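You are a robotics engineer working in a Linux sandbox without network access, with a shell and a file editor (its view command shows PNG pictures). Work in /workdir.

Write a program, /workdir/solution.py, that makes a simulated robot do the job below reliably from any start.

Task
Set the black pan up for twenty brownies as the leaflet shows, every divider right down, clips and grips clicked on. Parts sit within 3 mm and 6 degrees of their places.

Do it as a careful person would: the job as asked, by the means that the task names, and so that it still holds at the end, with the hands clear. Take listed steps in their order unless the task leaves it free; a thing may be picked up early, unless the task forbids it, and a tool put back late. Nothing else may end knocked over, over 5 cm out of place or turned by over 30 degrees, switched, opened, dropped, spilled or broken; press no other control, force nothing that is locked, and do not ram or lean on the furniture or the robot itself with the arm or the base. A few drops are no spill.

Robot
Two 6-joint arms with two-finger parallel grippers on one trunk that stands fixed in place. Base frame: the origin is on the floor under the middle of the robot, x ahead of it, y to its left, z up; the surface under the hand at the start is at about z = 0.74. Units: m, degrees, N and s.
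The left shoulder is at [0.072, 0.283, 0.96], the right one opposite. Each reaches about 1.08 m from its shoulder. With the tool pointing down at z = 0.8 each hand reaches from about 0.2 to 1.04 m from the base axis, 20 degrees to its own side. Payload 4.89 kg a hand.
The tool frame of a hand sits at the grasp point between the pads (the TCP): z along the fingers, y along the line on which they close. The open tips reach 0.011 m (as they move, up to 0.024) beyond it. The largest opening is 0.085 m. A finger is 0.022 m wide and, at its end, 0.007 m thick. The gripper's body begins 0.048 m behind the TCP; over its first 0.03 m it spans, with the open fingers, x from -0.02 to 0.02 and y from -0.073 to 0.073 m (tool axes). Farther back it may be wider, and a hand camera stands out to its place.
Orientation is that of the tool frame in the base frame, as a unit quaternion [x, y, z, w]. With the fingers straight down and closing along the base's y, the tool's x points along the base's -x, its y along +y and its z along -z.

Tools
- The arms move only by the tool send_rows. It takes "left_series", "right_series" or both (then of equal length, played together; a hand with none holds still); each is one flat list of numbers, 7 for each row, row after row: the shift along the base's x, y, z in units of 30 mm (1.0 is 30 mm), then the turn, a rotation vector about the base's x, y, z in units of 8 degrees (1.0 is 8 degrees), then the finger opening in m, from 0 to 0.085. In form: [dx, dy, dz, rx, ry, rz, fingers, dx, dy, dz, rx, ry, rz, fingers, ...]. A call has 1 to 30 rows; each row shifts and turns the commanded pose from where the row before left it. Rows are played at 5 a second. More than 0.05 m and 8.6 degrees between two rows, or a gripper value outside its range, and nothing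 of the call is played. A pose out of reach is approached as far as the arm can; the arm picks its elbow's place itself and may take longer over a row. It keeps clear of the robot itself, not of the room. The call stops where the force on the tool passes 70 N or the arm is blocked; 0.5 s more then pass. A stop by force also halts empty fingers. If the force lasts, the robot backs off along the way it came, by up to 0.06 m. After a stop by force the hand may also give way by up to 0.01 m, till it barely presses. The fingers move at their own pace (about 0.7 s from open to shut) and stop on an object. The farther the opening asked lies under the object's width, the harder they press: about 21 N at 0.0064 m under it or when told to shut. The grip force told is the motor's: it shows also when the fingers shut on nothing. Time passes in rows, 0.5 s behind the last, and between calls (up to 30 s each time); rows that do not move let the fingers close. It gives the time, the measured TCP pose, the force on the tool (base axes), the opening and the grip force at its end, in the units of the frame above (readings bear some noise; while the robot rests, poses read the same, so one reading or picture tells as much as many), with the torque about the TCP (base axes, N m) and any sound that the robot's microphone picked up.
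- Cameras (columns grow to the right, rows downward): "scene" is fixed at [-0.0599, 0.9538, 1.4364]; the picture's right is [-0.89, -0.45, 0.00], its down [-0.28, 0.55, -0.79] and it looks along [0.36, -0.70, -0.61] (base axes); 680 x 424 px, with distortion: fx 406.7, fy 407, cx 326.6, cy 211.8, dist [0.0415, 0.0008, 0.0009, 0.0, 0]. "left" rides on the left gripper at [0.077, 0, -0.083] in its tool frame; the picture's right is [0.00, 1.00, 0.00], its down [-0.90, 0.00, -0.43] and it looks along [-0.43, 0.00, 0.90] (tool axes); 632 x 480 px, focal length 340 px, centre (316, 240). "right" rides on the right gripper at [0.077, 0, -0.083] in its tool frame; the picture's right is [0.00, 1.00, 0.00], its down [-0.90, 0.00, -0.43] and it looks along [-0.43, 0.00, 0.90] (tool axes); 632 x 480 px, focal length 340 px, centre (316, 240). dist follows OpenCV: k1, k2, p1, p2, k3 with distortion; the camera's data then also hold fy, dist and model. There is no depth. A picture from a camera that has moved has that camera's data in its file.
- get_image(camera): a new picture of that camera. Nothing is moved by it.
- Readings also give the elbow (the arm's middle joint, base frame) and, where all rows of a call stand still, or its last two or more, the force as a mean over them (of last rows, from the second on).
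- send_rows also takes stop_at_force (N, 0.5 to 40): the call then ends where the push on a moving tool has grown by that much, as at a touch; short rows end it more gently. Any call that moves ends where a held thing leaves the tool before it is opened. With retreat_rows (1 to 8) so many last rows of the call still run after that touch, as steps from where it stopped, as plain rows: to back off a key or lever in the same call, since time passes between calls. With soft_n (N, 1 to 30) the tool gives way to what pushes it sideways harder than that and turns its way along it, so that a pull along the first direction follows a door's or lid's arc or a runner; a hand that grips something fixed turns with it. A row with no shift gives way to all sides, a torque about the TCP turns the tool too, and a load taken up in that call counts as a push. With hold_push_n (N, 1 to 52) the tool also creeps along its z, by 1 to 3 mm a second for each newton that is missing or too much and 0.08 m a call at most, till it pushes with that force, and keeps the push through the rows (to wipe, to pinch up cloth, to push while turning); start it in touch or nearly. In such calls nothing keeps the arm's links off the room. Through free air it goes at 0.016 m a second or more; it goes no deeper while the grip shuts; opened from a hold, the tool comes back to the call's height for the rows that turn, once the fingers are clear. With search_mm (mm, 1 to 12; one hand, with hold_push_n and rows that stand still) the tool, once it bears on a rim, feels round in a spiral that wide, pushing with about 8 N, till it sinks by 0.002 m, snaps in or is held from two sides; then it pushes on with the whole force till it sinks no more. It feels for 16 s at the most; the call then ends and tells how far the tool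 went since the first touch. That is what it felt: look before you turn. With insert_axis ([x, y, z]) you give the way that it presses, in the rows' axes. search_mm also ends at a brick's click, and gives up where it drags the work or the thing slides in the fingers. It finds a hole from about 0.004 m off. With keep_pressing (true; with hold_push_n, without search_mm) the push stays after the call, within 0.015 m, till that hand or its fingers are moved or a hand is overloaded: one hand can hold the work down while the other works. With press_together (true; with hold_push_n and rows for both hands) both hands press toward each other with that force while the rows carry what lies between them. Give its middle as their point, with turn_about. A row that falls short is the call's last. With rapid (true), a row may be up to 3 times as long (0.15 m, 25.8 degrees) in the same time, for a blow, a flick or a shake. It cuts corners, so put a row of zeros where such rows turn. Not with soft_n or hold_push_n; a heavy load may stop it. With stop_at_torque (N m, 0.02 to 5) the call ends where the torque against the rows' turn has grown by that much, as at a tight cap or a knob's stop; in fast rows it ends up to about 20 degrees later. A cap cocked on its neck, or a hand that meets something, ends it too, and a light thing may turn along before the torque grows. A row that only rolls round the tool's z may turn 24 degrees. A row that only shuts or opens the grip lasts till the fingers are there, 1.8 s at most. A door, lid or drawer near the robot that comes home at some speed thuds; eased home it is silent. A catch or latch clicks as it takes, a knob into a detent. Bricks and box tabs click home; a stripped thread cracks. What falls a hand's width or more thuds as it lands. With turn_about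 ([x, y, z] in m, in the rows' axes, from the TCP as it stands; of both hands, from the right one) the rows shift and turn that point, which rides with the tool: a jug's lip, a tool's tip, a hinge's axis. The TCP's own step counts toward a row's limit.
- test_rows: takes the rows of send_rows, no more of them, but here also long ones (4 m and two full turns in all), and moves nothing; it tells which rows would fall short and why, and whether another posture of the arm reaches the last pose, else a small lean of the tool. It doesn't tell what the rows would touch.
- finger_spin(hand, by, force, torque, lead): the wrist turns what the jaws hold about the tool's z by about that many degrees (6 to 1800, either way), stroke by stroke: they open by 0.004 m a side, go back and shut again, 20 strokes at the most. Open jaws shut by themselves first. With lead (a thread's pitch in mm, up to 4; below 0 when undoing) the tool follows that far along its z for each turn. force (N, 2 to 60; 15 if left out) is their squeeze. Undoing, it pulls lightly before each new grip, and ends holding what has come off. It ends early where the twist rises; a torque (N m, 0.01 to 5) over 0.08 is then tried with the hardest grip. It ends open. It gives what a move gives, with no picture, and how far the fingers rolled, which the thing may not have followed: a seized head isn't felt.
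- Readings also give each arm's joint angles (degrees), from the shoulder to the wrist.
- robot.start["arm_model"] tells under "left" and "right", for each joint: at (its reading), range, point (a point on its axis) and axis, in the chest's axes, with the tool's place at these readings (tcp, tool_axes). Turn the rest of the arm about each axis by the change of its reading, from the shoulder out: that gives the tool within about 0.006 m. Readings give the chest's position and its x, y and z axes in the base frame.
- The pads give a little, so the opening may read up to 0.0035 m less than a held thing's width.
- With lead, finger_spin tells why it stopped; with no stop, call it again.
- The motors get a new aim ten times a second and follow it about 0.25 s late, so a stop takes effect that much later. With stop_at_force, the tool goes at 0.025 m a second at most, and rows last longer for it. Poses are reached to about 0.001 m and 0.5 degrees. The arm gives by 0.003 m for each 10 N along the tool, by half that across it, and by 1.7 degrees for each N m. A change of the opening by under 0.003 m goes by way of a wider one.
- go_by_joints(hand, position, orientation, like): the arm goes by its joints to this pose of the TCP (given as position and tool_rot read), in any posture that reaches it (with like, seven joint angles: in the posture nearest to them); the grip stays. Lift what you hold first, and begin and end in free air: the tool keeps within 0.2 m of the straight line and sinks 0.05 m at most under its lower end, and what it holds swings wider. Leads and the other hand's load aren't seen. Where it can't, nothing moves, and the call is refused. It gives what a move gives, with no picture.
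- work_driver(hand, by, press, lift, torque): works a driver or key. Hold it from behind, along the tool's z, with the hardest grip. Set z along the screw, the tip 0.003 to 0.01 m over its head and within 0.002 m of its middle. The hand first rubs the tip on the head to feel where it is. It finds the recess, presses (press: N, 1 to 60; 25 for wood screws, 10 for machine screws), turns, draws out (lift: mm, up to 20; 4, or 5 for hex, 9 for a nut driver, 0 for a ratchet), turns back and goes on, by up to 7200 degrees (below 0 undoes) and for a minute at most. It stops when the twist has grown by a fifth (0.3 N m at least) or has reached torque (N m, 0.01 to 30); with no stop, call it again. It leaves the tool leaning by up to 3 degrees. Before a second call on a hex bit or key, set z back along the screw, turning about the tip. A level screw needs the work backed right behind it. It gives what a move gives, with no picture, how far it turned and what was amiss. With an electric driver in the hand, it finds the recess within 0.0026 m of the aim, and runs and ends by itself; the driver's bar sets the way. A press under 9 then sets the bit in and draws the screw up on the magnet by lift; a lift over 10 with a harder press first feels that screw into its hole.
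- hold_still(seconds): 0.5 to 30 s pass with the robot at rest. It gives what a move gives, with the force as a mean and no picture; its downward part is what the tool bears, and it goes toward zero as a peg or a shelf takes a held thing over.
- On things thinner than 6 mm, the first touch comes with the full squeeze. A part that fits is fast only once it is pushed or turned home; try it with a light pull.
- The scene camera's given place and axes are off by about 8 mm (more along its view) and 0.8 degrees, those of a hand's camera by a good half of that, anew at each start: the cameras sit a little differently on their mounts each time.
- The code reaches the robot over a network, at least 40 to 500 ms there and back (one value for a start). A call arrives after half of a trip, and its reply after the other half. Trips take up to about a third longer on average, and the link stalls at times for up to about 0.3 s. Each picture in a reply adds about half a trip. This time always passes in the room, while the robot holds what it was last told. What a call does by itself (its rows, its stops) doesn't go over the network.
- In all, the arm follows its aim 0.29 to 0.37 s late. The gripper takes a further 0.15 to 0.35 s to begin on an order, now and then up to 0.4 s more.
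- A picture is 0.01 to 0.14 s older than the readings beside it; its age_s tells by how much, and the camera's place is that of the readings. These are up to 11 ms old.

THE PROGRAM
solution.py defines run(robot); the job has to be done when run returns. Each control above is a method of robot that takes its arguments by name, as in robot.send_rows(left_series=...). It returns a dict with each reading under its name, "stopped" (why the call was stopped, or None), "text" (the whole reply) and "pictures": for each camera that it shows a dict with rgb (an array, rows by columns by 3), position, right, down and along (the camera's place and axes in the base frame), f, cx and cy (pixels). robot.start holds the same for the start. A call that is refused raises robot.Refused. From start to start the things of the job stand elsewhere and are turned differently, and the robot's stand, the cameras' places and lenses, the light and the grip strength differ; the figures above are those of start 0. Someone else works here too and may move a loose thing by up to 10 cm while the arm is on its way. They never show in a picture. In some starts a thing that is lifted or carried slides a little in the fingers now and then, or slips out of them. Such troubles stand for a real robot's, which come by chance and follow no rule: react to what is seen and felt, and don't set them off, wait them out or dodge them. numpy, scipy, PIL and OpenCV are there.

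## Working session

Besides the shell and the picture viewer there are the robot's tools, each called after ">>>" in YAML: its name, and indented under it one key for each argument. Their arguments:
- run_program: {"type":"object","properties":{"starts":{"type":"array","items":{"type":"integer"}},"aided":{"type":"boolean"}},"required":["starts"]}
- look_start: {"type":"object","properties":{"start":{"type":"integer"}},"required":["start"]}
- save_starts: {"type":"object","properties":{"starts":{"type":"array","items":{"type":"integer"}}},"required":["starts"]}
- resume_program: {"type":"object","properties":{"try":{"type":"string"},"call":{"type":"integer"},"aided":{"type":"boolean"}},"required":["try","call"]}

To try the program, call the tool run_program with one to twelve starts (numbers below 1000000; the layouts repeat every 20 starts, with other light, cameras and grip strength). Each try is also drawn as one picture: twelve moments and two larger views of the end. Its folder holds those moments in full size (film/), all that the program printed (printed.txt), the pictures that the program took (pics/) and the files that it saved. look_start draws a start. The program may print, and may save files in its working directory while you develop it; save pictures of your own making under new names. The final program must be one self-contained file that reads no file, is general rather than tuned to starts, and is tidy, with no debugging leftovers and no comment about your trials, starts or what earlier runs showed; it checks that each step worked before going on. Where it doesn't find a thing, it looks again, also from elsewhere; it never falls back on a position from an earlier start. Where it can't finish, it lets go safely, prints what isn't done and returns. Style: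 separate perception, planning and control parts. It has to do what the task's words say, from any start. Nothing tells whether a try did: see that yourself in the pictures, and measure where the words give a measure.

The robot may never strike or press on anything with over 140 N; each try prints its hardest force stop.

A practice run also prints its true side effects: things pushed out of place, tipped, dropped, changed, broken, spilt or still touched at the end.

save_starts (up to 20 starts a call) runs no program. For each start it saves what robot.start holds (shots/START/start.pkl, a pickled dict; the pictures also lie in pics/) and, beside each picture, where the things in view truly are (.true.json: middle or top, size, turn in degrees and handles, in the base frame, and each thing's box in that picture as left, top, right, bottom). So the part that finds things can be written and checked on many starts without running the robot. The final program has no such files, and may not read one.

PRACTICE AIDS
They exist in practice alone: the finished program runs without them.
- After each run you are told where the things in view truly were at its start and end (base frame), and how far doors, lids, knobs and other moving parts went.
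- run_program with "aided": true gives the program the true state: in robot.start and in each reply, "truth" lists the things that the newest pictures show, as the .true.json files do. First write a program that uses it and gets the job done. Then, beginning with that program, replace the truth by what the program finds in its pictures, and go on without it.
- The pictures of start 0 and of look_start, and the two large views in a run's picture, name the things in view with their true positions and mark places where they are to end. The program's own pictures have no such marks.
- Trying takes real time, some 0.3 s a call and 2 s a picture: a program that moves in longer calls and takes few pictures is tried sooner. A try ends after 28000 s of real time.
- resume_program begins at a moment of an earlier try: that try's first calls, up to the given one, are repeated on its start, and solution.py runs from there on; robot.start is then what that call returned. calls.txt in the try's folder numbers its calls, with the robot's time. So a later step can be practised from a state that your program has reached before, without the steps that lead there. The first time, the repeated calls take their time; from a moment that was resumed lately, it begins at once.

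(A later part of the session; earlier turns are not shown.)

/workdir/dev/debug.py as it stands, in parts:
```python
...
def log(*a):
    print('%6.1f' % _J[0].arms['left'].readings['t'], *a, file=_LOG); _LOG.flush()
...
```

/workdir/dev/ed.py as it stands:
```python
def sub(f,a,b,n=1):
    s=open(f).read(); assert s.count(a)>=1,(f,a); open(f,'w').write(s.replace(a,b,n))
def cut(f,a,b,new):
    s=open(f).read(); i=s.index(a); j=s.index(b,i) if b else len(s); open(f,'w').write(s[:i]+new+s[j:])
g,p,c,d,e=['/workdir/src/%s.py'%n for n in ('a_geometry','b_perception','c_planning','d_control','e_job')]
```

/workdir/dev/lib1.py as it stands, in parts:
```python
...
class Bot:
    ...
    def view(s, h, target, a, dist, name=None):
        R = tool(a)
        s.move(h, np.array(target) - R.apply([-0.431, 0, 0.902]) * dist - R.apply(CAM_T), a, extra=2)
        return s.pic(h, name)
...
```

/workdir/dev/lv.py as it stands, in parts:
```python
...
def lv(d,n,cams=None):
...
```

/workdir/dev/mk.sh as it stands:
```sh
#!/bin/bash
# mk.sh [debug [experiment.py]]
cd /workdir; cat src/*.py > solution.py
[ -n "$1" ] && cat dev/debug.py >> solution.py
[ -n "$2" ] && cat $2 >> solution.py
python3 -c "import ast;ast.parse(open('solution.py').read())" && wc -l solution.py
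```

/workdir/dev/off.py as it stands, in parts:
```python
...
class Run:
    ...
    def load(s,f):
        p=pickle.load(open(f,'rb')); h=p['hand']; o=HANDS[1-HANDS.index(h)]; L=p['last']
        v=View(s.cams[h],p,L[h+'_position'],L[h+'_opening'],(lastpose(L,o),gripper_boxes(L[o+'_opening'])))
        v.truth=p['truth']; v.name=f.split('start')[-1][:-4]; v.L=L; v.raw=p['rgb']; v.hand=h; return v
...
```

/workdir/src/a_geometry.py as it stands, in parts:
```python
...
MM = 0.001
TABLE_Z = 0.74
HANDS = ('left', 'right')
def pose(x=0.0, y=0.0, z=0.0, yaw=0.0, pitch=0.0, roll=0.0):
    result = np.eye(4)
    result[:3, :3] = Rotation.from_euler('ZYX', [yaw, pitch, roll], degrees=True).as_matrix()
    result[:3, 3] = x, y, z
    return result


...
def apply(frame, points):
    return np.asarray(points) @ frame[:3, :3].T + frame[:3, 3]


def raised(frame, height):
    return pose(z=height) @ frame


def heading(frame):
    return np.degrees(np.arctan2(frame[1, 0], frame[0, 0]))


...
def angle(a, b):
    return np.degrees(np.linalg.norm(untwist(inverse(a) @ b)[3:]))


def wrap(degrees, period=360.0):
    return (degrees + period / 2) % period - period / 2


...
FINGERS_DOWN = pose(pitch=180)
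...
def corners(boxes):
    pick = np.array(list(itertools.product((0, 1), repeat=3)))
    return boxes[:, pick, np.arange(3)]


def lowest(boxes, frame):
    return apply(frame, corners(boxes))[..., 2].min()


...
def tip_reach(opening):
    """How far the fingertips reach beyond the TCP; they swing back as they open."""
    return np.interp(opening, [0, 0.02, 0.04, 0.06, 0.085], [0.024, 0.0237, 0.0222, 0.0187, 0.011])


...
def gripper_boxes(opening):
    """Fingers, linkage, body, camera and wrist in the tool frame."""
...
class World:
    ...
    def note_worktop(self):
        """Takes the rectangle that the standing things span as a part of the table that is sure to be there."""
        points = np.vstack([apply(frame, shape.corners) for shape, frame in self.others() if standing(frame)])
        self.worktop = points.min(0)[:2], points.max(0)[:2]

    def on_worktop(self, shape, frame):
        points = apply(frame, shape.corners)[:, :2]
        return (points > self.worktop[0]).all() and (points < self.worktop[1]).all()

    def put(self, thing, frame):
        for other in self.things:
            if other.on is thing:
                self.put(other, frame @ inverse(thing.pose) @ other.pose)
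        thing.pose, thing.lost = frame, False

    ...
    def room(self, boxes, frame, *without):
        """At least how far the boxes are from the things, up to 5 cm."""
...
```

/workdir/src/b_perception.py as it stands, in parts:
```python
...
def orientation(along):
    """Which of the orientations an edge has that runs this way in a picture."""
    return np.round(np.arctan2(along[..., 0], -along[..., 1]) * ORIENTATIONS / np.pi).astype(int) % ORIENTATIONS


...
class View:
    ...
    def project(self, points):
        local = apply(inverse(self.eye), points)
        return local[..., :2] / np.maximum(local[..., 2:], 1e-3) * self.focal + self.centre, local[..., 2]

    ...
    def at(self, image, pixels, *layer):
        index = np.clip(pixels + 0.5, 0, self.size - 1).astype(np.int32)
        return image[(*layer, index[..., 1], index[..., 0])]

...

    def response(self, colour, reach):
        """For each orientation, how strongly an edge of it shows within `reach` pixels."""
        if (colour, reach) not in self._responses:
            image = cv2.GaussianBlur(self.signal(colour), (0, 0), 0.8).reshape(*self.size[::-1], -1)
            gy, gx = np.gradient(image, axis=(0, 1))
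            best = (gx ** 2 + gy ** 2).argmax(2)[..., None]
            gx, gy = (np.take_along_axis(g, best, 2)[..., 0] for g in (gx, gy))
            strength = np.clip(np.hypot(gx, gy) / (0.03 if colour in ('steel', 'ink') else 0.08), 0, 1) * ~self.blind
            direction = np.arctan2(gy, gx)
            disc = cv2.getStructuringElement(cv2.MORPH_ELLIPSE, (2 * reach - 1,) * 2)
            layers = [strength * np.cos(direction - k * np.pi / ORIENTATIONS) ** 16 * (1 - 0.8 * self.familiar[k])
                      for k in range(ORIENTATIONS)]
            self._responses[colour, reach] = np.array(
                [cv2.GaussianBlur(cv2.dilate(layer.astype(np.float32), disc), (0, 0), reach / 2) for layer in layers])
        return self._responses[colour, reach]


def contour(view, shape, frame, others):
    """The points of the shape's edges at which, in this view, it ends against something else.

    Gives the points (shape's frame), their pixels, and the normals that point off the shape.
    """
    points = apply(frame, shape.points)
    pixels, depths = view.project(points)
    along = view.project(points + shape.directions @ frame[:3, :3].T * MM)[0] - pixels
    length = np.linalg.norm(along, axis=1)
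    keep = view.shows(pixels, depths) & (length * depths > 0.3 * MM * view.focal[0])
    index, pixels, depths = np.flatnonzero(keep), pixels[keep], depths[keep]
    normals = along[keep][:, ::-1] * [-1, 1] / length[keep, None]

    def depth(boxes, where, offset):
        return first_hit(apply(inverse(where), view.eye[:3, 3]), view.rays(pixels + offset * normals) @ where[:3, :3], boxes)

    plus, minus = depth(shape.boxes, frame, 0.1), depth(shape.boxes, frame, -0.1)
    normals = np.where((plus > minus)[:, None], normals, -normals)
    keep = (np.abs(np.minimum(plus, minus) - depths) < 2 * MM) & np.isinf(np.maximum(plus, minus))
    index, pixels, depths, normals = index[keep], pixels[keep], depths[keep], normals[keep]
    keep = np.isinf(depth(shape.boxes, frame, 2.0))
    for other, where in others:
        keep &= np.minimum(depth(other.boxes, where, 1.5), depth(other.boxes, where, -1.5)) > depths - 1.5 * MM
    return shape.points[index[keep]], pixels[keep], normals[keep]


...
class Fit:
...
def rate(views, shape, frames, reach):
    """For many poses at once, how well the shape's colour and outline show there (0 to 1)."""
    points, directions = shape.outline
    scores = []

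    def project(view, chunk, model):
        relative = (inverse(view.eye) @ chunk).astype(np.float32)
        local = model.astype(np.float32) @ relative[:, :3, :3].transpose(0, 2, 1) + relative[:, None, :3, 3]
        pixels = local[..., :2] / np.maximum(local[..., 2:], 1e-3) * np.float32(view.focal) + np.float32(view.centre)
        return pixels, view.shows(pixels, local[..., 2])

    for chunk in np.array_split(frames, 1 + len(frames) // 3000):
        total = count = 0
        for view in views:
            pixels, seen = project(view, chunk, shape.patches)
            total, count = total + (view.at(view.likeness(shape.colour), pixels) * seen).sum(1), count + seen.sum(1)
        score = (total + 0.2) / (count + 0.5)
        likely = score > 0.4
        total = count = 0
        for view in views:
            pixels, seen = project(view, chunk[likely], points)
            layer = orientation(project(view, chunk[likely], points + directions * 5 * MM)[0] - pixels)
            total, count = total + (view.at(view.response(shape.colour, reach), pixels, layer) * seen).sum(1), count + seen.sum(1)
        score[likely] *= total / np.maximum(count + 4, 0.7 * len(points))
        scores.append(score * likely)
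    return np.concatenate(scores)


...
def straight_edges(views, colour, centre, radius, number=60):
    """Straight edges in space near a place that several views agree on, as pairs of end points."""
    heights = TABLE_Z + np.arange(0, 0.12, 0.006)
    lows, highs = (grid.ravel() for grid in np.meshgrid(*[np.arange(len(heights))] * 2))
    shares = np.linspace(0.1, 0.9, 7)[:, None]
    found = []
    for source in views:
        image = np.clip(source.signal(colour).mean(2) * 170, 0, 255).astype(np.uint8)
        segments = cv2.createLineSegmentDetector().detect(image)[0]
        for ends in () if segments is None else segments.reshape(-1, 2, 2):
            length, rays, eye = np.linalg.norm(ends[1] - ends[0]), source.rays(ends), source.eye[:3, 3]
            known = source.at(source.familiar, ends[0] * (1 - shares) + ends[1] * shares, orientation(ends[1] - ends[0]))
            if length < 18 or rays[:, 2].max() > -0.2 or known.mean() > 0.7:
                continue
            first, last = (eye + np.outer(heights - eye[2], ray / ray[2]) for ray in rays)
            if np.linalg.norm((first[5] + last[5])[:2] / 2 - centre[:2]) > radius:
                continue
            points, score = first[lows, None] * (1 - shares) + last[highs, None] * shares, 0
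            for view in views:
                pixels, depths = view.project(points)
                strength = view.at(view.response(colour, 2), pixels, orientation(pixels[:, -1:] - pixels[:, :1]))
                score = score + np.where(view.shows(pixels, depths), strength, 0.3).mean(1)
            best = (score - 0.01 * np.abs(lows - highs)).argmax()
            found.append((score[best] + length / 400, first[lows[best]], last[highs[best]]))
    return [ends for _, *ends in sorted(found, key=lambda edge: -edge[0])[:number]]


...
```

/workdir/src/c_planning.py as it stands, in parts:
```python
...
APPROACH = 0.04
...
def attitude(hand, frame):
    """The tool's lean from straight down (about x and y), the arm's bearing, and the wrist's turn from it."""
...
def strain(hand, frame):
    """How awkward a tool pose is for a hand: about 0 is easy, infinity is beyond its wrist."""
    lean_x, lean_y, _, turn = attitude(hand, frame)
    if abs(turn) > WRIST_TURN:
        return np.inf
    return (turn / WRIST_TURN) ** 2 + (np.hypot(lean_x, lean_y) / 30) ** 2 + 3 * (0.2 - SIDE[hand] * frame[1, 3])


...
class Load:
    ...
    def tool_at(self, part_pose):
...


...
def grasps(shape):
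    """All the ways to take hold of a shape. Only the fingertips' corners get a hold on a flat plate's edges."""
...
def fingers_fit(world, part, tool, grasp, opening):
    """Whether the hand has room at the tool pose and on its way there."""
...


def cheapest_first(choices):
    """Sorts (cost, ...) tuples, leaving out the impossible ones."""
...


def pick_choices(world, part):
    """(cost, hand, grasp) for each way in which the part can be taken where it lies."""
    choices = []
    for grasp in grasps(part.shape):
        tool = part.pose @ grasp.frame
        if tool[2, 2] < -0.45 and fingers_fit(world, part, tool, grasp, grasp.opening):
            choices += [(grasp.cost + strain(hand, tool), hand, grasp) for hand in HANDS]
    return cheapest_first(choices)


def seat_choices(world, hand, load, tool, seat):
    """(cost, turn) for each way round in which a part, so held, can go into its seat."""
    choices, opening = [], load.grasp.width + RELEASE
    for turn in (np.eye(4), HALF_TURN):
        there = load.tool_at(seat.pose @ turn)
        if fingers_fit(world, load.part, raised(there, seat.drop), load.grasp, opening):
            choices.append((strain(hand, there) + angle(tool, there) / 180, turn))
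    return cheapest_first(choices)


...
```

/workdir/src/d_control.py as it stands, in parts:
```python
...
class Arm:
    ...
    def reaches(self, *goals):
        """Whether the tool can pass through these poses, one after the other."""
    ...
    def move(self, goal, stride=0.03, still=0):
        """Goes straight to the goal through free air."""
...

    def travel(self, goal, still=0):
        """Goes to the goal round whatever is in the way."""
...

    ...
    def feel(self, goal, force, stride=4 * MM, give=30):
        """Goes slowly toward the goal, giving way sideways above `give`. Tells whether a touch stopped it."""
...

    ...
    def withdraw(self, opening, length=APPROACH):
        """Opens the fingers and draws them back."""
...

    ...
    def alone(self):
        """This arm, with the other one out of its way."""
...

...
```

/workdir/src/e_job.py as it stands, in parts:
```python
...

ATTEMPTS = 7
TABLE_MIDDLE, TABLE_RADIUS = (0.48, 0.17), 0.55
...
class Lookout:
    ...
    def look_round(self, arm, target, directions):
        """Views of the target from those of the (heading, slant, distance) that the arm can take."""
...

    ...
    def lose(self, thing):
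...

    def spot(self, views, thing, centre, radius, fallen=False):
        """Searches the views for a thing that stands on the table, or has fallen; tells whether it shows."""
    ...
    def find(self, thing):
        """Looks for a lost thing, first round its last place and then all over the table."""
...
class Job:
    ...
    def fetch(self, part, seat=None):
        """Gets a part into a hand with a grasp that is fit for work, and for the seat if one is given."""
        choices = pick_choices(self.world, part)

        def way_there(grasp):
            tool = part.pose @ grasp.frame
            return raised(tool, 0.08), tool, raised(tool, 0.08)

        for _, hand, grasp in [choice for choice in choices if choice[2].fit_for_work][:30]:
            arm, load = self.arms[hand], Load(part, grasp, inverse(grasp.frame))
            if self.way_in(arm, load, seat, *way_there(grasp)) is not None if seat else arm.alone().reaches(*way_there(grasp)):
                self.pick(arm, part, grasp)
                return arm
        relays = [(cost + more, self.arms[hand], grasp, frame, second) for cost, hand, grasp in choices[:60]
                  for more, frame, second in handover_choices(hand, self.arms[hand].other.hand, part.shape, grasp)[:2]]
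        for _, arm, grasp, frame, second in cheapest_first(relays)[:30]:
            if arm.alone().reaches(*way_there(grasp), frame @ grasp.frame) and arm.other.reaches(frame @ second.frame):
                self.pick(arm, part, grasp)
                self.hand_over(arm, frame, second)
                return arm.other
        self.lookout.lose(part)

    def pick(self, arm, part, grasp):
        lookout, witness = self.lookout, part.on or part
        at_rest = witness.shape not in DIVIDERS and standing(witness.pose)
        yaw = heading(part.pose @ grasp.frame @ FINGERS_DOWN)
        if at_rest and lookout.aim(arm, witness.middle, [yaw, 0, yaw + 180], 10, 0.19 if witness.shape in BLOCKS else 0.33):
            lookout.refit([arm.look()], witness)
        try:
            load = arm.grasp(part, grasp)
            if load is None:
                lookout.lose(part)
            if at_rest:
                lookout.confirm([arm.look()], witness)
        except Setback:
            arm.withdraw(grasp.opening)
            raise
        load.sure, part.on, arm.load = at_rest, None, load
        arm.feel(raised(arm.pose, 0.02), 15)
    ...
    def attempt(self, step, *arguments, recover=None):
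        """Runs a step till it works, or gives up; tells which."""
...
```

```bash
cd /workdir; cat > /tmp/e.py <<'E'
exec(open('/workdir/dev/ed.py').read())
# memory
sub(p,'''    def response(self, colour, reach):
        """For each orientation, how strongly an edge of it shows within `reach` pixels."""
''','''    def edge_strength(self, colour, reach, pixels, along):
        """From 0 to 1, how strongly edges that run `along` show within `reach` of the pixels."""
''')
cut(p,'''            self._responses[colour, reach] = np.array(''','''

def contour(''','''            layers = [cv2.GaussianBlur(cv2.dilate(layer.astype(np.float32), disc), (0, 0), reach / 2) for layer in layers]
            self._responses[colour, reach] = np.rint(255 * np.array(layers)).astype(np.uint8)
        return self.at(self._responses[colour, reach], pixels, orientation(along)) / np.float32(255)
''')
sub(p,'''            layer = orientation(project(view, chunk[likely], points + directions * 5 * MM)[0] - pixels)
            total, count = total + (view.at(view.response(shape.colour, reach), pixels, layer) * seen).sum(1), count + seen.sum(1)
''','''            along = project(view, chunk[likely], points + directions * 5 * MM)[0] - pixels
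            total, count = total + (view.edge_strength(shape.colour, reach, pixels, along) * seen).sum(1), count + seen.sum(1)
''')
sub(p,'''view.at(view.response(colour, 2), pixels, orientation(pixels[:, -1:] - pixels[:, :1]))''','''view.edge_strength(colour, 2, pixels, pixels[:, -1:] - pixels[:, :1])''')
# drag
cut(c,'def pick_choices(','def seat_choices(','''def fitting_grasps(world, part, frame):
    """The grasps from above for which there is room if the part lies at this pose."""
    return (grasp for grasp in grasps(part.shape)
            if (frame @ grasp.frame)[2, 2] < -0.45 and fingers_fit(world, part, frame @ grasp.frame, grasp, grasp.opening))


def pick_choices(world, part):
    """(cost, hand, grasp) for each way in which the part can be taken where it lies."""
    return cheapest_first((grasp.cost + strain(hand, part.pose @ grasp.frame), hand, grasp)
                          for grasp in fitting_grasps(world, part, part.pose) for hand in HANDS)


def drag_choices(world, part):
    """(hand, tool pose, shift) with which the shut fingertips can draw a part to where it can be taken."""
    shape, fingers = part.shape, gripper_boxes(0)

    def free(boxes, frame, shift, margin):
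        return all(world.room(boxes, pose(*shift * share) @ frame, part) > margin for share in np.linspace(0, 1, 5))

    touches = []
    for share, yaw, pitch, roll in itertools.product((0, 0.2, -0.2, 0.4, -0.4), range(0, 360, 30), (0, 25, 50), (0, 25, 50)):
        section = np.array([[shape.low, shape.high]]) * [0, 1, 1] + [share * shape.size[0], 0, 0]
        points = apply(part.pose, corners(section)[0])
        tool = pose(*points.mean(0), yaw, pitch, roll) @ FINGERS_DOWN @ pose(z=-tip_reach(0))
        tool = raised(tool, points[:, 2].max() - lowest(fingers, tool))
        if pitch * roll == 0 and free(fingers, tool, -APPROACH * tool[:3, 2], 3 * MM):
            touches += [(4 * abs(share) + strain(hand, tool), hand, tool) for hand in HANDS]
    touching = min(0, world.room(shape.boxes, part.pose, part)) - MM
    for length, direction in itertools.product((0.035, 0.06, 0.1), range(0, 360, 30)):
        shift = apply(pose(yaw=direction), [length, 0, 0])
        if (free(shape.boxes, part.pose, shift, touching) and world.on_worktop(shape, pose(*shift) @ part.pose)
                and all(any(fitting_grasps(world, part, pose(*shift * share) @ part.pose)) for share in (0.6, 1))):
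            yield from ((hand, tool, shift) for _, hand, tool in cheapest_first(touches)[:12] if free(fingers, tool, shift, 3 * MM))


''')
sub(e,'''                return arm.other
        self.lookout.lose(part)
''','''                return arm.other
        self.draw_clear(part)
        self.lookout.lose(part)

    def draw_clear(self, part):
        """Presses the shut fingertips lightly on a part that is hemmed in, and draws it into the open."""
        for hand, tool, shift in itertools.islice(drag_choices(self.world, part), 30):
            arm, before = self.arms[hand], tool @ pose(z=-APPROACH)
            if arm.alone().reaches(raised(before, 0.08), tool, pose(*shift) @ tool):
                arm.asked = 0
                arm.travel(before)
                arm.feel(raised(tool, 3 * MM), 3)
                arm.feel(raised(tool, -8 * MM), 4, stride=MM)
                arm.feel(pose(*shift) @ arm.pose, 12)
                arm.move(raised(arm.pose, 8 * MM))
                arm.withdraw(0)
                self.world.put(part, pose(*shift) @ part.pose)
                return
''')
sub(e,'ATTEMPTS = 7','ATTEMPTS = 10')
E
python3 /tmp/e.py; cat > /tmp/a.py <<'E'
exec(open('/workdir/dev/lv.py').read())
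for run,n,idx in (('021_start2',97,10),('021_start7',73,9),('021_start9',138,11)):
    v=lv(run,n); w=v.world; th=w.things[idx]; th.lost=False; w.note_worktop(); t=time.time()
    for hand,tool,shift in itertools.islice(drag_choices(w,th),3): print(run,hand,tool[:3,3]*1000,attitude(hand,tool),shift*1000,'%.1fs'%(time.time()-t))
E
python3 /tmp/a.py; cat dev/x_flat.py | head -40
```

```text
021_start2 left [344.19 171.44 780.  ] [  0.    -0.   -20.38  20.38] [-17.5   30.31   0.  ] 3.2s
021_start2 left [339.12 162.66 781.13] [ 21.65 -12.5  -37.74   7.74] [-17.5   30.31   0.  ] 3.2s
021_start2 left [335.41 166.37 781.13] [ 12.5  -21.65 -36.47 -23.53] [-17.5   30.31   0.  ] 3.3s
021_start7 right [553.36 -81.97 765.6 ] [ 0.   -0.   21.47 38.53] [-30.31  17.5    0.  ] 2.9s
021_start7 right [553.36 -81.97 765.6 ] [ 0.   -0.   21.47 68.53] [-30.31  17.5    0.  ] 2.9s
021_start7 right [553.36 -81.97 765.6 ] [  -0.      0.     21.47 -111.47] [-30.31  17.5    0.  ] 2.9s
021_start9 right [401.85 -43.85 779.1 ] [50.   -0.    9.15 -9.15] [-35.   0.   0.] 3.0s
021_start9 left [401.85 -43.85 781.4 ] [ 50.    -0.   -51.71 -38.29] [-35.   0.   0.] 3.0s
021_start9 left [401.85 -43.85 779.1 ] [ 50.    -0.   -51.71  51.71] [-35.   0.   0.] 3.0s

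def experiment(job, robot):
    arm, eye = job.arms['left'], job.arms['right']
    def truth():
        eye.look()
        return min([t for t in eye.readings['truth'] if 'long' in t['name']], key=lambda t: np.linalg.norm(np.array(t['centre']) - (0.32, 0.18, 0.74)))
    R = arm.readings
    arm.asked = 0.05
    arm.move(pose(0.35, 0.18, 0.95) @ FINGERS_DOWN)
    eye.move(raised(eye.pose, 0.05)); eye.move(viewpoint(np.array([0.36, 0.17, 0.745]), 70, 50, 0.3))
    for at, lean, roll, extra in [(46, 0, 0, 0), (69, 0, 0, 0), (46, 0, -1, 3), (46, 0, 0, 5), (46, 20, 0, 0), (46, 35, 0, 0), (46, 35, -1, 2), (46, 50, 0, 0), (46, 50, -1, 2), (104, 0, 0, 0), (115, 0, 0, 0)]:
        t = truth(); yaw = wrap(t['yaw'], 180)
        if t['centre'][1] > 0.192: break
        tool = pose(*t['centre'][:2], 0.741 + 0.011 * np.sin(np.radians(lean)), yaw) @ pose(at * MM + 0.011 * np.cos(np.radians(lean)) * (lean > 0) * -1, roll=roll) @ pose(pitch=-lean) @ FINGERS_DOWN @ pose(z=-tip_reach(0.04))
        arm.asked = 0.048
        arm.move(raised(tool, 0.03)); arm.settle(raised(tool, 0.008))
        arm.feel(raised(tool, -0.007), 3, stride=MM)
        if extra: arm._send(arm._rows([arm.pose, raised(arm.pose, -extra * MM)]))
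        log('TRIAL', at, lean, roll, extra, 'touch %.1f' % ((arm.pose[2, 3] - tool[2, 3]) * 1000), R['left_wrist_force'], _e(inverse(tool) @ arm.pose))
        for ask in (37, 33.6):
            arm.grip(ask * MM); t2 = truth()
            log('TRIAL   ask', ask, 'open %.1f' % (arm.opening * 1000), R['left_finger_force'], 'z %.1f' % ((arm.pose[2, 3] - tool[2, 3]) * 1000), R['left_wrist_force'], R['left_ft_torque'], t2['centre'], t2['tilt'], t2['foot_top_z'], _N[0])
            if arm.opening < 0.0392: break
        P = arm.pose; arm._send(arm._rows(between('left', P, raised(P, 0.02), 0.005))); t2 = truth()
        log('TRIAL   lifted %.1f' % (arm.opening * 1000), R['left_finger_force'], t2['centre'], t2['tilt'])
        arm.feel(raised(P, 0.003), 3); arm.grip(0.05); arm.move(raised(arm.pose, 0.06))
```

```bash
cd /workdir; cat > dev/x_drag.py <<'E'

import resource
def experiment(job, robot):
    global drag_choices
    w, L = job.world, job.lookout
    job.attempt(L.survey); job.attempt(job.fill, job.seats[0], recover=job.recover)
    log('RSS', resource.getrusage(resource.RUSAGE_SELF).ru_maxrss // 1024)
    def topple(part, x, y, roll):
        arm = job.fetch(part)
        if arm.hand == 'right' and y > 0.4: y = 0.4
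        fr = [pose(x, y, 0, yaw, roll=r - arm.load.grasp.roll) for yaw in (0, 90, 180, 270) for r in (roll, -roll)]
        fr = [raised(f, TABLE_Z + 0.003 - min(lowest(part.shape.boxes, f), lowest(gripper_boxes(arm.load.grasp.opening), arm.load.tool_at(f)))) for f in fr]
        f = min([f for f in fr if arm.reaches(arm.load.tool_at(f))], key=lambda f: strain(arm.hand, arm.load.tool_at(f)))
        arm.alone().travel(arm.load.tool_at(raised(f, 0.03))); arm.move(arm.load.tool_at(f), 0.01)
        o = arm.load.grasp.opening; arm.load = None; arm.withdraw(o + 0.01); part.lost = True; L.find(part)
    def drag(part, pitch, roll, direction):
        global drag_choices
        points = apply(part.pose, part.shape.corners); yaw = wrap(heading(part.pose), 180)
        tool = pose(*part.middle, yaw, pitch, roll) @ FINGERS_DOWN @ pose(z=-tip_reach(0)); tool = raised(tool, points[:, 2].max() - lowest(gripper_boxes(0), tool))
        shift = apply(pose(yaw=yaw + direction), [0.04, 0, 0]); before = part.pose
        drag_choices = lambda *a: [('left', tool, shift)]
        job.draw_clear(part); part.lost = True
        views = L.look_round(job.arms['left'], part.middle, [(0, 0, 0.3), (50, 30, 0.3)]); L.spot(views, part, part.middle, 0.12, True)
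        log('TRIAL', part.shape.name, pitch, roll, direction, 'asked', shift * 1000, 'got', (part.pose - before)[:3, 3] * 1000, 'turn %.1f' % angle(part.pose, before))
    for index, x, y, roll in ((3, 0.5, 0.55, 30), (6, 0.4, 0.42, 30), (10, 0.33, 0.55, 0)):
        part = w.things[index]
        try:
            topple(part, x, y, roll)
            for a in ((0, 0, 90), (0, 25, 270), (40, 0, 0), (0, 50, 180)): drag(part, *a)
        except (Setback, ValueError) as e: log('TRIAL failed', e)
    for index, x, y in ((10, 0.33, 0.55), (11, 0.45, 0.7)):
        for k in range(3):
            try: topple(w.things[index], x, y, 55)
            except (Setback, ValueError) as e: log('TRIAL failed', e)
    log('RSS', resource.getrusage(resource.RUSAGE_SELF).ru_maxrss // 1024)
E
dev/mk.sh d dev/x_drag.py
```

```text
1746 solution.py
```

>>> run_program:
  starts: [3]
  aided: true

```text
start 3: the program ran to its end; ended at 658 s after 368 calls; force stops 1, the hardest at 70 N; side effects: dp grip1 on the floor; picture: runs/022_start3/film.png
truly, at the start (base frame, m): square-cornered baking pan middle [0.543, 0.161, 0.768], turned -89.0 degrees; lifting insert middle [0.505, 0.515, 0.78], turned 34.0 degrees; long divider middle [0.426, -0.18, 0.768], turned -71.0 degrees; long divider middle [0.457, -0.169, 0.768], turned -71.0 degrees; long divider middle [0.488, -0.159, 0.768], turned -71.0 degrees; short divider middle [0.301, -0.222, 0.768], turned -71.0 degrees; short divider middle [0.332, -0.211, 0.768], turned -71.0 degrees; short divider middle [0.363, -0.201, 0.768], turned -71.0 degrees; short divider middle [0.395, -0.19, 0.768], turned -71.0 degrees; rim clip middle [0.399, 0.113, 0.748], turned 57.0 degrees; handle grip middle [0.318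, 0.319, 0.749], turned 88.0 degrees; rim clip middle [0.28, 0.165, 0.748], turned -81.0 degrees; handle grip middle [0.354, -0.008, 0.749], turned -79.0 degrees; strip holder middle [0.395, -0.19, 0.751], turned -71.0 degrees; leaflet middle [0.803, 0.126, 0.873], turned -90.0 degrees
truly, at the end (base frame, m): square-cornered baking pan middle [0.545, 0.158, 0.768], turned -88.0 degrees; lifting insert middle [0.547, 0.157, 0.787], turned 93.0 degrees; long divider middle [0.426, -0.18, 0.768], turned -71.0 degrees; long divider middle [0.458, -0.169, 0.768], turned -71.0 degrees; long divider middle [0.503, 0.381, 0.741], turned 8.0 degrees; short divider middle [0.301, -0.222, 0.768], turned -71.0 degrees; short divider middle [0.332, -0.211, 0.768], turned -71.0 degrees; short divider middle [0.364, -0.201, 0.768], turned -71.0 degrees; short divider middle [0.396, 0.368, 0.743], turned 8.0 degrees; rim clip middle [0.399, 0.113, 0.748], turned 57.0 degrees; handle grip middle [0.314, 0.32, 0.749], turned 87.0 degrees; rim clip middle [0.277, 0.163, 0.748], turned -80.0 degrees
```

```bash
cd /workdir/runs; grep -v "   pic\|settle\|correct\|confirm" 022_start3/log.txt | tail -n +7 | cut -c1-190
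```

```text
  92.1 == fill insert [0. 0. 7.]
  92.1   choices 80 80 0.2s
 100.5  pick left insert [505.1 514.8 780. ] roll 0 at [117.5   0.   79. ] open 21 att [  0.   -0.   30.2 -86. ]
 109.5     feel 5 False [ 0.1  0.4 -0.   0.1  0.1  0.4] [-0.3, -0.3, 0.3] [0.01, 0.0, -0.01]
 110.9   held True 0.0027 22.6 [-0.1  0.   0.   0.  -0.1  0. ] [0.3, -0.4, -0.5]
 113.1     feel 15 False [-0.2 -0.1 -0.3 -0.7 -0.   0.2] [0.6, 0.1, -2.9] [0.18, -0.31, 0.04]
 126.8     feel 2 False [ 0.3 -0.2 -0.1 -0.1  0.2  0.1] [0.2, -0.4, -2.9] [0.29, 0.0, 0.0]
 128.2     feel 3 False [-0.1  0.1 -0.   0.1 -0.3 -0. ] [0.4, 0.7, -3.6] [0.32, 0.03, 0.04]
 129.8     feel 2 False [ 0.3 -0.3 -0.3 -0.2 -0.1 -0.1] [0.9, -0.1, -2.9] [0.31, -0.05, 0.1]
 132.7     feel 2.2 True [-0.1  3.7  0.1 -0.   0.2  0. ] [0.5, 0.8, -2.9] [0.35, 0.0, 0.0]
 135.7     feel 3 False [ 0.3 -0.2  0.4 -0.2  0.1 -0. ] [0.2, -0.1, -3.1] [0.3, 0.0, -0.02]
 138.7     feel 4 True [ 0.1  0.5 -7.3 -0.1  0.  -0. ] [0.1, 0.5, -2.2] [0.29, -0.03, -0.01]
 138.7   lean_in True [-1.8  0.1  3.1  0.  -0.1  0. ] 
 143.9 RSS 400
 143.9   choices 280 280 1.8s
 150.1  pick right long divider [ 488.3 -158.6  768. ] roll 0 at [ 0. -0. 44.] open 20 att [  0.   -0.   15.9 -87.3]
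 161.2     feel 5 False [-0.3  1.  -0.   0.3 -0.   0.1] [0.1, 0.5, -0.7] [0.0, 0.0, 0.0]
 162.8   held True 0.002 20.8 [0.3 0.  0.  0.  0.  0. ] [-0.8, 0.9, 0.4]
 165.0     feel 15 False [0.3 0.  0.5 0.  0.  0. ] [0.0, 0.1, -0.2] [0.02, -0.02, -0.01]
 165.0     no reach right [499.7 422.  781.6] [-30.    0.   58.2 121.8]
 165.0     no reach right [522.  399.7 781.6] [  -0.    30.    46.9 -136.9]
 165.0     no reach right [500.3 422.  781.6] [-30.   -0.   58.2 -58.2]
 165.0     no reach right [522.  400.3 781.6] [ 0.  30.  46.9 43. ]
 178.8  find long divider
 207.1   spot long divider True 0.96/1391 0.96/1393 err [ 0.6  0.6 -0.1] yaw 0.2 tilt 89.4/90 36s pics [19, 20, 21, 22, 23, 24] index 3 (0.12, True) [500.6 385.6 740.9]
 245.5     feel 3 False [-0.2 -0.2  0.3 -0.1 -0.2  0.3] [0.0, -0.4, 0.2] [-0.01, 0.01, 0.02]
 247.3     feel 4 True [-0.4 -0.2 -7.5 -0.1 -0.2  0.3] [0.2, -0.1, 1.1] [-0.03, 0.02, 0.02]
 250.3     feel 12 False [-0.3 -0.6 -0.2  0.   0.   0. ] [-1.1, -0.2, 0.0] [0.01, -0.03, 0.0]
 258.6   spot long divider True 0.97/458 0.96/458 err [0.4 0.5 0.4] yaw 0.2 tilt 91.3/90 9s pics [25, 26] index 3 (0.12, True) [500.4 386.5 741.4]
 258.6 TRIAL long divider 0 0 90 asked [-0.2 40.   0. ] got [-0.2  0.9  1.2] turn 1.9
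 274.6     feel 3 True [ 0.4  0.7 -4.1  0.  -0.2  0. ] [0.8, 0.6, 0.2] [-0.07, 0.0, -0.03]
 275.9     feel 4 True [  0.2   5.  -14.1   0.3  -0.2   0. ] [0.4, 0.2, -0.7] [-0.05, -0.02, -0.06]
 277.1     feel 12 True [-0.1 34.3 14.2  0.1  0.  -0. ] [-1.1, -0.5, 3.7] [-0.22, -0.09, -0.05]
 287.6   spot long divider True 0.95/451 0.81/443 err [0.4 0.5 0. ] yaw 0.1 tilt 89.6/90 11s pics [27, 28] index 3 (0.12, True) [500.4 386.5 741. ]
 287.6 TRIAL long divider 0 25 270 asked [  0.1 -40.    0. ] got [ 0.1  0.  -1. ] turn 1.6
 305.2     feel 3 False [ 0.1  0.8  0.5  0.1  0.2 -0.3] [0.1, 0.2, 0.4] [-0.06, 0.01, -0.01]
 307.0     feel 4 True [ 4.7  0.8 -5.3  0.4  0.2 -0.1] [-0.3, -1.3, 0.8] [-0.01, 0.02, 0.01]
 309.8     feel 12 False [-0.1  0.2 -0.1  0.   0.   0. ] [1.2, -0.2, 0.2] [-0.02, 0.0, -0.01]
 319.3   spot long divider True 0.93/545 0.92/468 err [-0.3  0.1 -0.3] yaw 0.1 tilt 91.5/90 12s pics [29, 30] index 3 (0.12, True) [504.7 386.1 740.7]
 319.3 TRIAL long divider 40 0 0 asked [40.  0.  0.] got [ 4.3 -0.4  0.3] turn 1.9
 335.1     STOPPED left stopped in row 4 (left hand): the force on the tool passed its limit at 70 N (the readings are from after the stop); the commanded pose is now the measured one
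 335.1 SETBACK in move the left hand fell short of its goal
 335.1 TRIAL failed the left hand fell short of its goal
 335.1   choices 254 254 2.2s
 341.2  pick right short divider [ 394.9 -189.9  768. ] roll 0 at [ 0.  -0.  46.5] open 20 att [  0.   -0.   15.2 -86.6]
 353.6     feel 5 False [-0.1 -0.7  0.1 -0.2 -0.1 -0.3] [0.6, 0.2, 0.2] [0.01, 0.0, 0.0]
 355.1   held True 0.0021 20.3 [ 0.1  0.  -0.1  0.   0.1  0. ] [-0.6, 0.1, -0.8]
 357.4     feel 15 False [0.1 0.3 0.  0.  0.  0. ] [0.7, -0.3, -0.5] [-0.04, 0.03, 0.01]
 357.4     no reach right [399.9 423.2 783.7] [-30.    0.1  63.  116.9]
 357.4     no reach right [423.2 399.9 783.7] [  -0.1   30.    51.4 -141.3]
 357.4     no reach right [376.8 399.9 783.7] [  -0.1  -30.    67.4 -157.5]
 357.4     no reach right [400.1 423.2 783.7] [-30.   -0.1  63.1 -63. ]
 357.4     no reach right [376.8 400.1 783.7] [  0.1 -30.   67.4  22.6]
 357.4     no reach right [423.2 400.1 783.7] [ 0.1 30.  51.3 38.6]
 370.8  find short divider
 398.9   spot short divider True 0.94/1109 0.94/1109 err [ 0.1  0.1 -0.2] yaw 0.0 tilt 90.2/90 19s pics [33, 34, 35, 36, 37, 38] index 6 (0.12, True) [400.1 397.1 742.8]
 425.1     feel 3 False [-0.1 -0.2 -0.8 -0.2 -0.  -0.1] [-0.1, 0.2, -0.4] [0.02, -0.01, -0.01]
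 427.0     feel 4 True [-0.3 -0.1 -7.8 -0.2 -0.  -0.1] [-0.6, 0.4, 0.3] [0.0, 0.05, -0.01]
 429.9     feel 12 False [ 0.4 -0.6 -0.1  0.   0.   0. ] [-1.1, 0.0, 0.1] [0.0, -0.01, 0.01]
 438.3   spot short divider True 0.99/422 0.98/422 err [0.1 0.1 0.1] yaw -0.5 tilt 89.4/90 8s pics [39, 40] index 6 (0.12, True) [400.1 402.1 743.1]
 438.3 TRIAL short divider 0 0 90 asked [-0. 40.  0.] got [-0.2  5.  -0. ] turn 0.9
 452.5     feel 3 False [-0.   0.6  0.4 -0.1 -0.2  0.2] [0.2, 0.4, -0.9] [0.04, 0.0, 0.0]
 454.9     feel 4 True [-0.   2.4 -5.1  0.   0.2  0.1] [0.6, 1.2, 1.2] [0.04, 0.01, -0.01]
 457.6     feel 12 False [ 0.3 -0.2 -0.2  0.   0.   0. ] [-0.2, -0.5, 0.0] [0.03, 0.03, -0.02]
 467.9   spot short divider True 0.99/416 0.99/415 err [ 0.1 -0.4  0.1] yaw -0.3 tilt 89.2/90 8s pics [41, 42] index 6 (0.12, True) [399.1 368.6 743.1]
 467.9 TRIAL short divider 0 25 270 asked [  0.3 -40.    0. ] got [ -3.5 -33.7  -0.1] turn 7.2
 482.4     feel 3 False [-0.1  0.3  0.7 -0.4 -0.1  0.1] [-0.1, 0.0, 0.3] [0.01, 0.02, 0.0]
 484.3     feel 4 True [ 4.7  0.2 -5.4 -0.4 -0.1  0.1] [-1.2, -0.3, 0.9] [-0.02, 0.02, -0.01]
 487.3     feel 12 False [-0.1  0.4  0.2  0.   0.   0. ] [-0.3, 1.1, 1.3] [0.03, 0.03, 0.02]
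 497.1   spot short divider True 0.98/386 0.98/386 err [-0.1 -0.6 -0.5] yaw -0.3 tilt 90.2/90 8s pics [43, 44] index 6 (0.12, True) [399.9 368.4 742.5]
 497.1 TRIAL short divider 40 0 0 asked [39.6  5.3  0. ] got [ 0.8 -0.2 -0.3] turn 1.0
 512.0     feel 3 False [-0.4  0.5  0.1  0.4  0.2  0.2] [0.1, 0.2, 0.2] [0.01, -0.01, 0.04]
 514.2     feel 4 True [-0.6  4.8 -3.6  0.3  0.2  0.2] [-0.4, 0.8, -0.7] [0.0, 0.01, 0.01]
 517.2     feel 12 False [-0.2  0.3 -0.7  0.2 -0.1 -0.1] [1.2, -0.6, 1.3] [-0.02, -0.02, 0.04]
 528.1   spot short divider True 0.99/356 0.99/355 err [ 0.5 -0.   0.1] yaw -0.4 tilt 89.8/90 8s pics [45, 46] index 6 (0.12, True) [396.5 368.  743.1]
 528.1 TRIAL short divider 0 50 180 asked [-39.6  -5.3   0. ] got [-3.4 -0.4  0.5] turn 0.4
 528.1   choices 336 336 1.8s
 528.1  pick left rim clip [280.6 165.7 748. ] roll 0 at [ 0.  -0.  26.7] open 38 att [ -0.    0.  -25.6 -55.8]
 551.7     feel 5 False [ 1.4 -0.3  0.1 -0.2  0.1  0.3] [0.2, -0.5, 0.5] [0.02, 0.01, 0.0]
 553.2   held True 0.0201 26.4 [-1.4  0.  -0.1  0.  -0.1  0. ] [-0.4, 0.6, -0.1]
 555.4     feel 15 False [-0.3  0.1  0.4  0.2  0.   0. ] [0.3, -0.5, 0.0] [0.01, -0.03, 0.01]
 555.4     no reach left [331.4 550.  769.6] [ -0.   -0.1  52.1 127.9]
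 555.4     no reach left [331.4 550.  769.6] [ -0.   -0.1  52.1 127.9]
 555.4     no reach left [330.  551.4 769.6] [   0.1   -0.    52.4 -142.4]
 555.4     no reach left [330.  551.4 769.6] [   0.1   -0.    52.4 -142.4]
 555.4     no reach left [328.6 550.  769.6] [  0.    0.1  52.5 -52.5]
 555.4     no reach left [328.6 550.  769.6] [  0.    0.1  52.5 -52.5]
 555.4     no reach left [330.  548.6 769.6] [-0.1  0.  52.1 37.9]
 555.4     no reach left [330.  548.6 769.6] [-0.1  0.  52.1 37.9]
 555.4 TRIAL failed min() iterable argument is empty
 555.4   choices 336 336 2.1s
 555.4  pick left rim clip [280.1 165.1 767.5] roll 0 at [ 0.  -0.  26.7] open 38 att [  0.   -0.1 -25.8 -55.8]
 564.0     feel 5 False [ 0.2 -0.2  0.1  0.4 -0.2 -0. ] [0.4, 0.0, 0.4] [-0.01, 0.01, 0.02]
 565.6 SETBACK in grasp the rim clip slipped out of the fingers
 568.7 TRIAL failed the rim clip slipped out of the fingers
 568.7   choices 336 336 1.8s
 568.7  pick left rim clip [279.9 163.8 767.5] roll 0 at [ 0.  -0.  26.7] open 38 att [ -0.2   0.3 -25.7 -55.9]
 575.2     feel 5 False [ 0.2  0.4 -0.6  0.   0.1  0. ] [0.0, -0.2, -0.8] [0.02, 0.0, -0.01]
 576.8   held False 0.0 21.4 None [-0.1, -0.5, 0.4]
 576.8   lose rim clip 0.92/48 err [ 2.9  0.8 19.5] yaw -1.6 tilt 0.4/0
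 576.8 SETBACK in lose the rim clip is not where it was
 579.8 TRIAL failed the rim clip is not where it was
 579.8   choices 336 336 1.1s
 579.8  pick left rim clip [279.9 163.8 767.5] roll 0 at [ 0.  -0.  26.7] open 38 att [ -0.2   0.3 -25.7 -55.9]
 585.9     feel 5 False [0.1 0.2 0.1 0.  0.1 0. ] [-0.1, 0.1, -0.3] [0.0, -0.03, 0.0]
 587.4   held False 0.0001 21.7 None [0.4, -0.1, 0.5]
 587.4   lose rim clip 0.92/48 err [ 2.9  0.8 19.5] yaw -1.6 tilt 0.4/0
 587.4 SETBACK in lose the rim clip is not where it was
 590.5 TRIAL failed the rim clip is not where it was
 590.5   choices 280 280 1.9s
 596.2  pick right handle grip [354.7  -7.8 749. ] roll 0 at [-0.   0.  26.5] open 40 att [ -0.   -0.   39.1 -28.1]
 609.9     feel 5 False [ 0.3  0.8  0.3 -0.  -0.  -0.1] [-0.2, 0.4, 0.0] [-0.02, -0.03, -0.01]
 611.3   held True 0.0219 27.2 [-0.3  0.  -0.3  0.   0.   0. ] [0.4, 0.1, 0.0]
 613.4     feel 15 False [ 0.2 -0.3  0.5  0.   0.   0. ] [0.9, -0.2, -0.7] [0.02, 0.0, 0.0]
 613.4     no reach right [449.7 421.5 779. ] [-55.   -0.   62.5 -62.5]
 613.4     no reach right [471.5 399.7 779. ] [ 0.  55.  45.8 44.2]
 613.4     no reach right [428.5 399.7 779. ] [  0.  -55.   69.1  20.9]
 613.4     no reach right [450.3 421.5 779. ] [-55.    0.   62.5 117.5]
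 613.4     no reach right [428.5 400.3 779. ] [  -0.   -55.    69.1 -159.1]
 613.4     no reach right [471.5 400.3 779. ] [  -0.    55.    45.8 -135.8]
 623.2     STOPPED right stopped in row 4 (right hand): the arm was blocked (forearm on something outside); the commanded pose is now the measured one
 623.2 SETBACK in move the right hand fell short of its goal
 623.2 TRIAL failed the right hand fell short of its goal
 623.2   choices 444 164 1.9s
 636.1     no reach left [ 419.6 -597.5 1132.1] [  0.   -0.1 -63.4  63.5]
 636.1     no reach left [ 425.7 -597.5 1134.1] [ -0.   14.9 -60.2  60.3]
 636.1     no reach left [ 413.5 -597.5 1134.1] [  0.  -15.1 -66.8  66.9]
 636.1     no reach left [ 407.9 -597.5 1134.4] [  0.1 -30.1 -70.1  70.2]
 636.1     no reach left [ 425.7 -597.5 1134.1] [  -0.    14.9  -60.2 -119.7]
 636.1     no reach left [ 419.6 -597.5 1132.1] [  0.   -0.1 -63.4  63.5]
 636.1     no reach left [ 425.7 -597.5 1134.1] [ -0.   14.9 -60.2  60.3]
 636.1  pick right handle grip [ 419.7 -597.5 1034.5] roll 0 at [-0.   0.  26.5] open 40 att [  0.   -0.1 -45.8  46. ]
 644.0     feel 5 False [-0.3 -0.4 -0.2  0.1  0.  -0. ] [-0.3, 0.2, 0.0] [-0.01, 0.04, -0.03]
 645.5 SETBACK in grasp the handle grip slipped out of the fingers
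 648.5 TRIAL failed the handle grip slipped out of the fingers
 648.5   choices 392 336 0.4s
 648.5  pick right handle grip [ 420.3 -597.9 1035.2] roll 0 at [-0.   0.  26.5] open 40 att [ -0.1  -0.2 -45.8  45.9]
 653.9     feel 5 False [ 0.4  0.2 -0.7 -0.   0.1 -0. ] [-0.7, 0.1, 0.2] [-0.02, 0.0, -0.01]
 655.5   held False 0.0002 21.7 None [0.9, 0.6, -0.8]
 655.5   lose handle grip 0.93/75 err [ 106.3 -917.9  286.2] yaw 3.1 tilt 0.3/0
 655.5 SETBACK in lose the handle grip is not where it was
 658.4 TRIAL failed the handle grip is not where it was
 658.4 RSS 400
```

View /workdir/runs/022_start3/film.png

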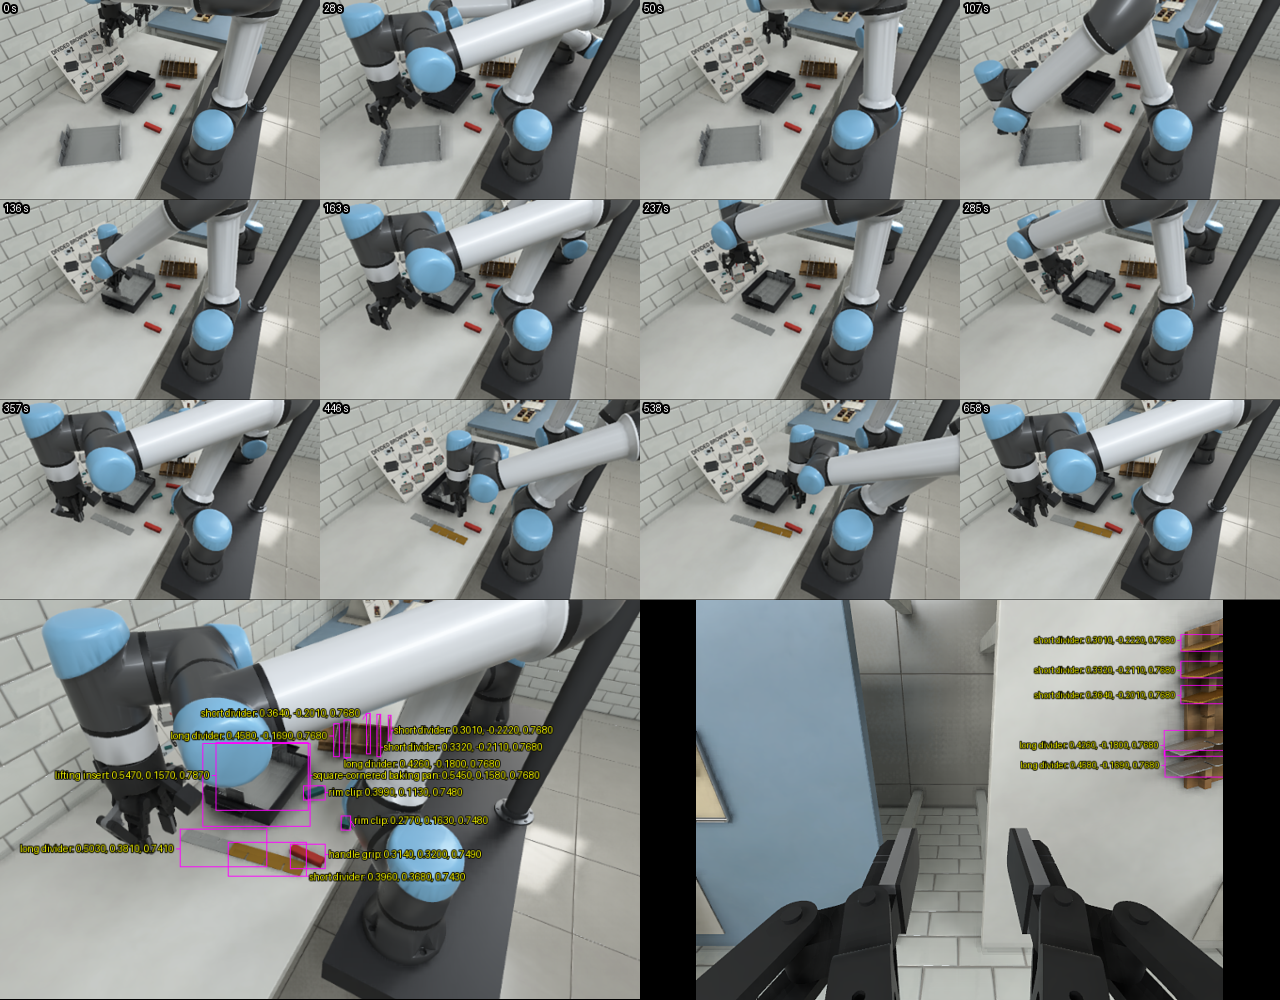

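```bash
cd /workdir; python3 - <<'E'
import pickle,numpy as np
np.set_printoptions(precision=3,suppress=True)
s=pickle.load(open('shots/0/start.pkl','rb'))
m=s['arm_model']['left']
print({k:(v if k!='joints' else '') for k,v in m.items()} if isinstance(m,dict) else m)
for j in m.get('joints',[]): print(j)
E
```

```text
{'at': [-5.11, 11.89, 0.0, 98.85, 110.76, 89.98, -5.1], 'range': [[-170.0, 170.0], [-95.0, 112.0], [0.0, 0.0], [2.0, 164.0], [-66.0, 273.0], [-170.0, 170.0], [-175.0, 175.0]], 'point': [[0.06, 0.42, 0.0], [0.0723, 0.2825, 0.0], [0.0723, 0.2825, 0.0], [0.1479, 0.4208, 0.4159], [0.513, 0.4535, 0.277], [0.5243, 0.327, 0.277], [0.6239, 0.3359, 0.1771]], 'axis': [[0.0, 0.0, -1.0], [-0.0891, 0.996, 0.0], [0.0, 0.0, 0.0], [-0.0891, 0.996, 0.0], [0.0891, -0.996, 0.0], [0.996, 0.0891, 0.0003], [-0.0003, 0.0003, 1.0]], 'slides': [False, False, False, False, False, False, False], 'tcp': [0.624, 0.3358, 0.035], 'tool_axes': [[-1.0, -0.0002, -0.0003], [-0.0002, 1.0, -0.0003], [0.0003, -0.0003, -1.0]]}
```

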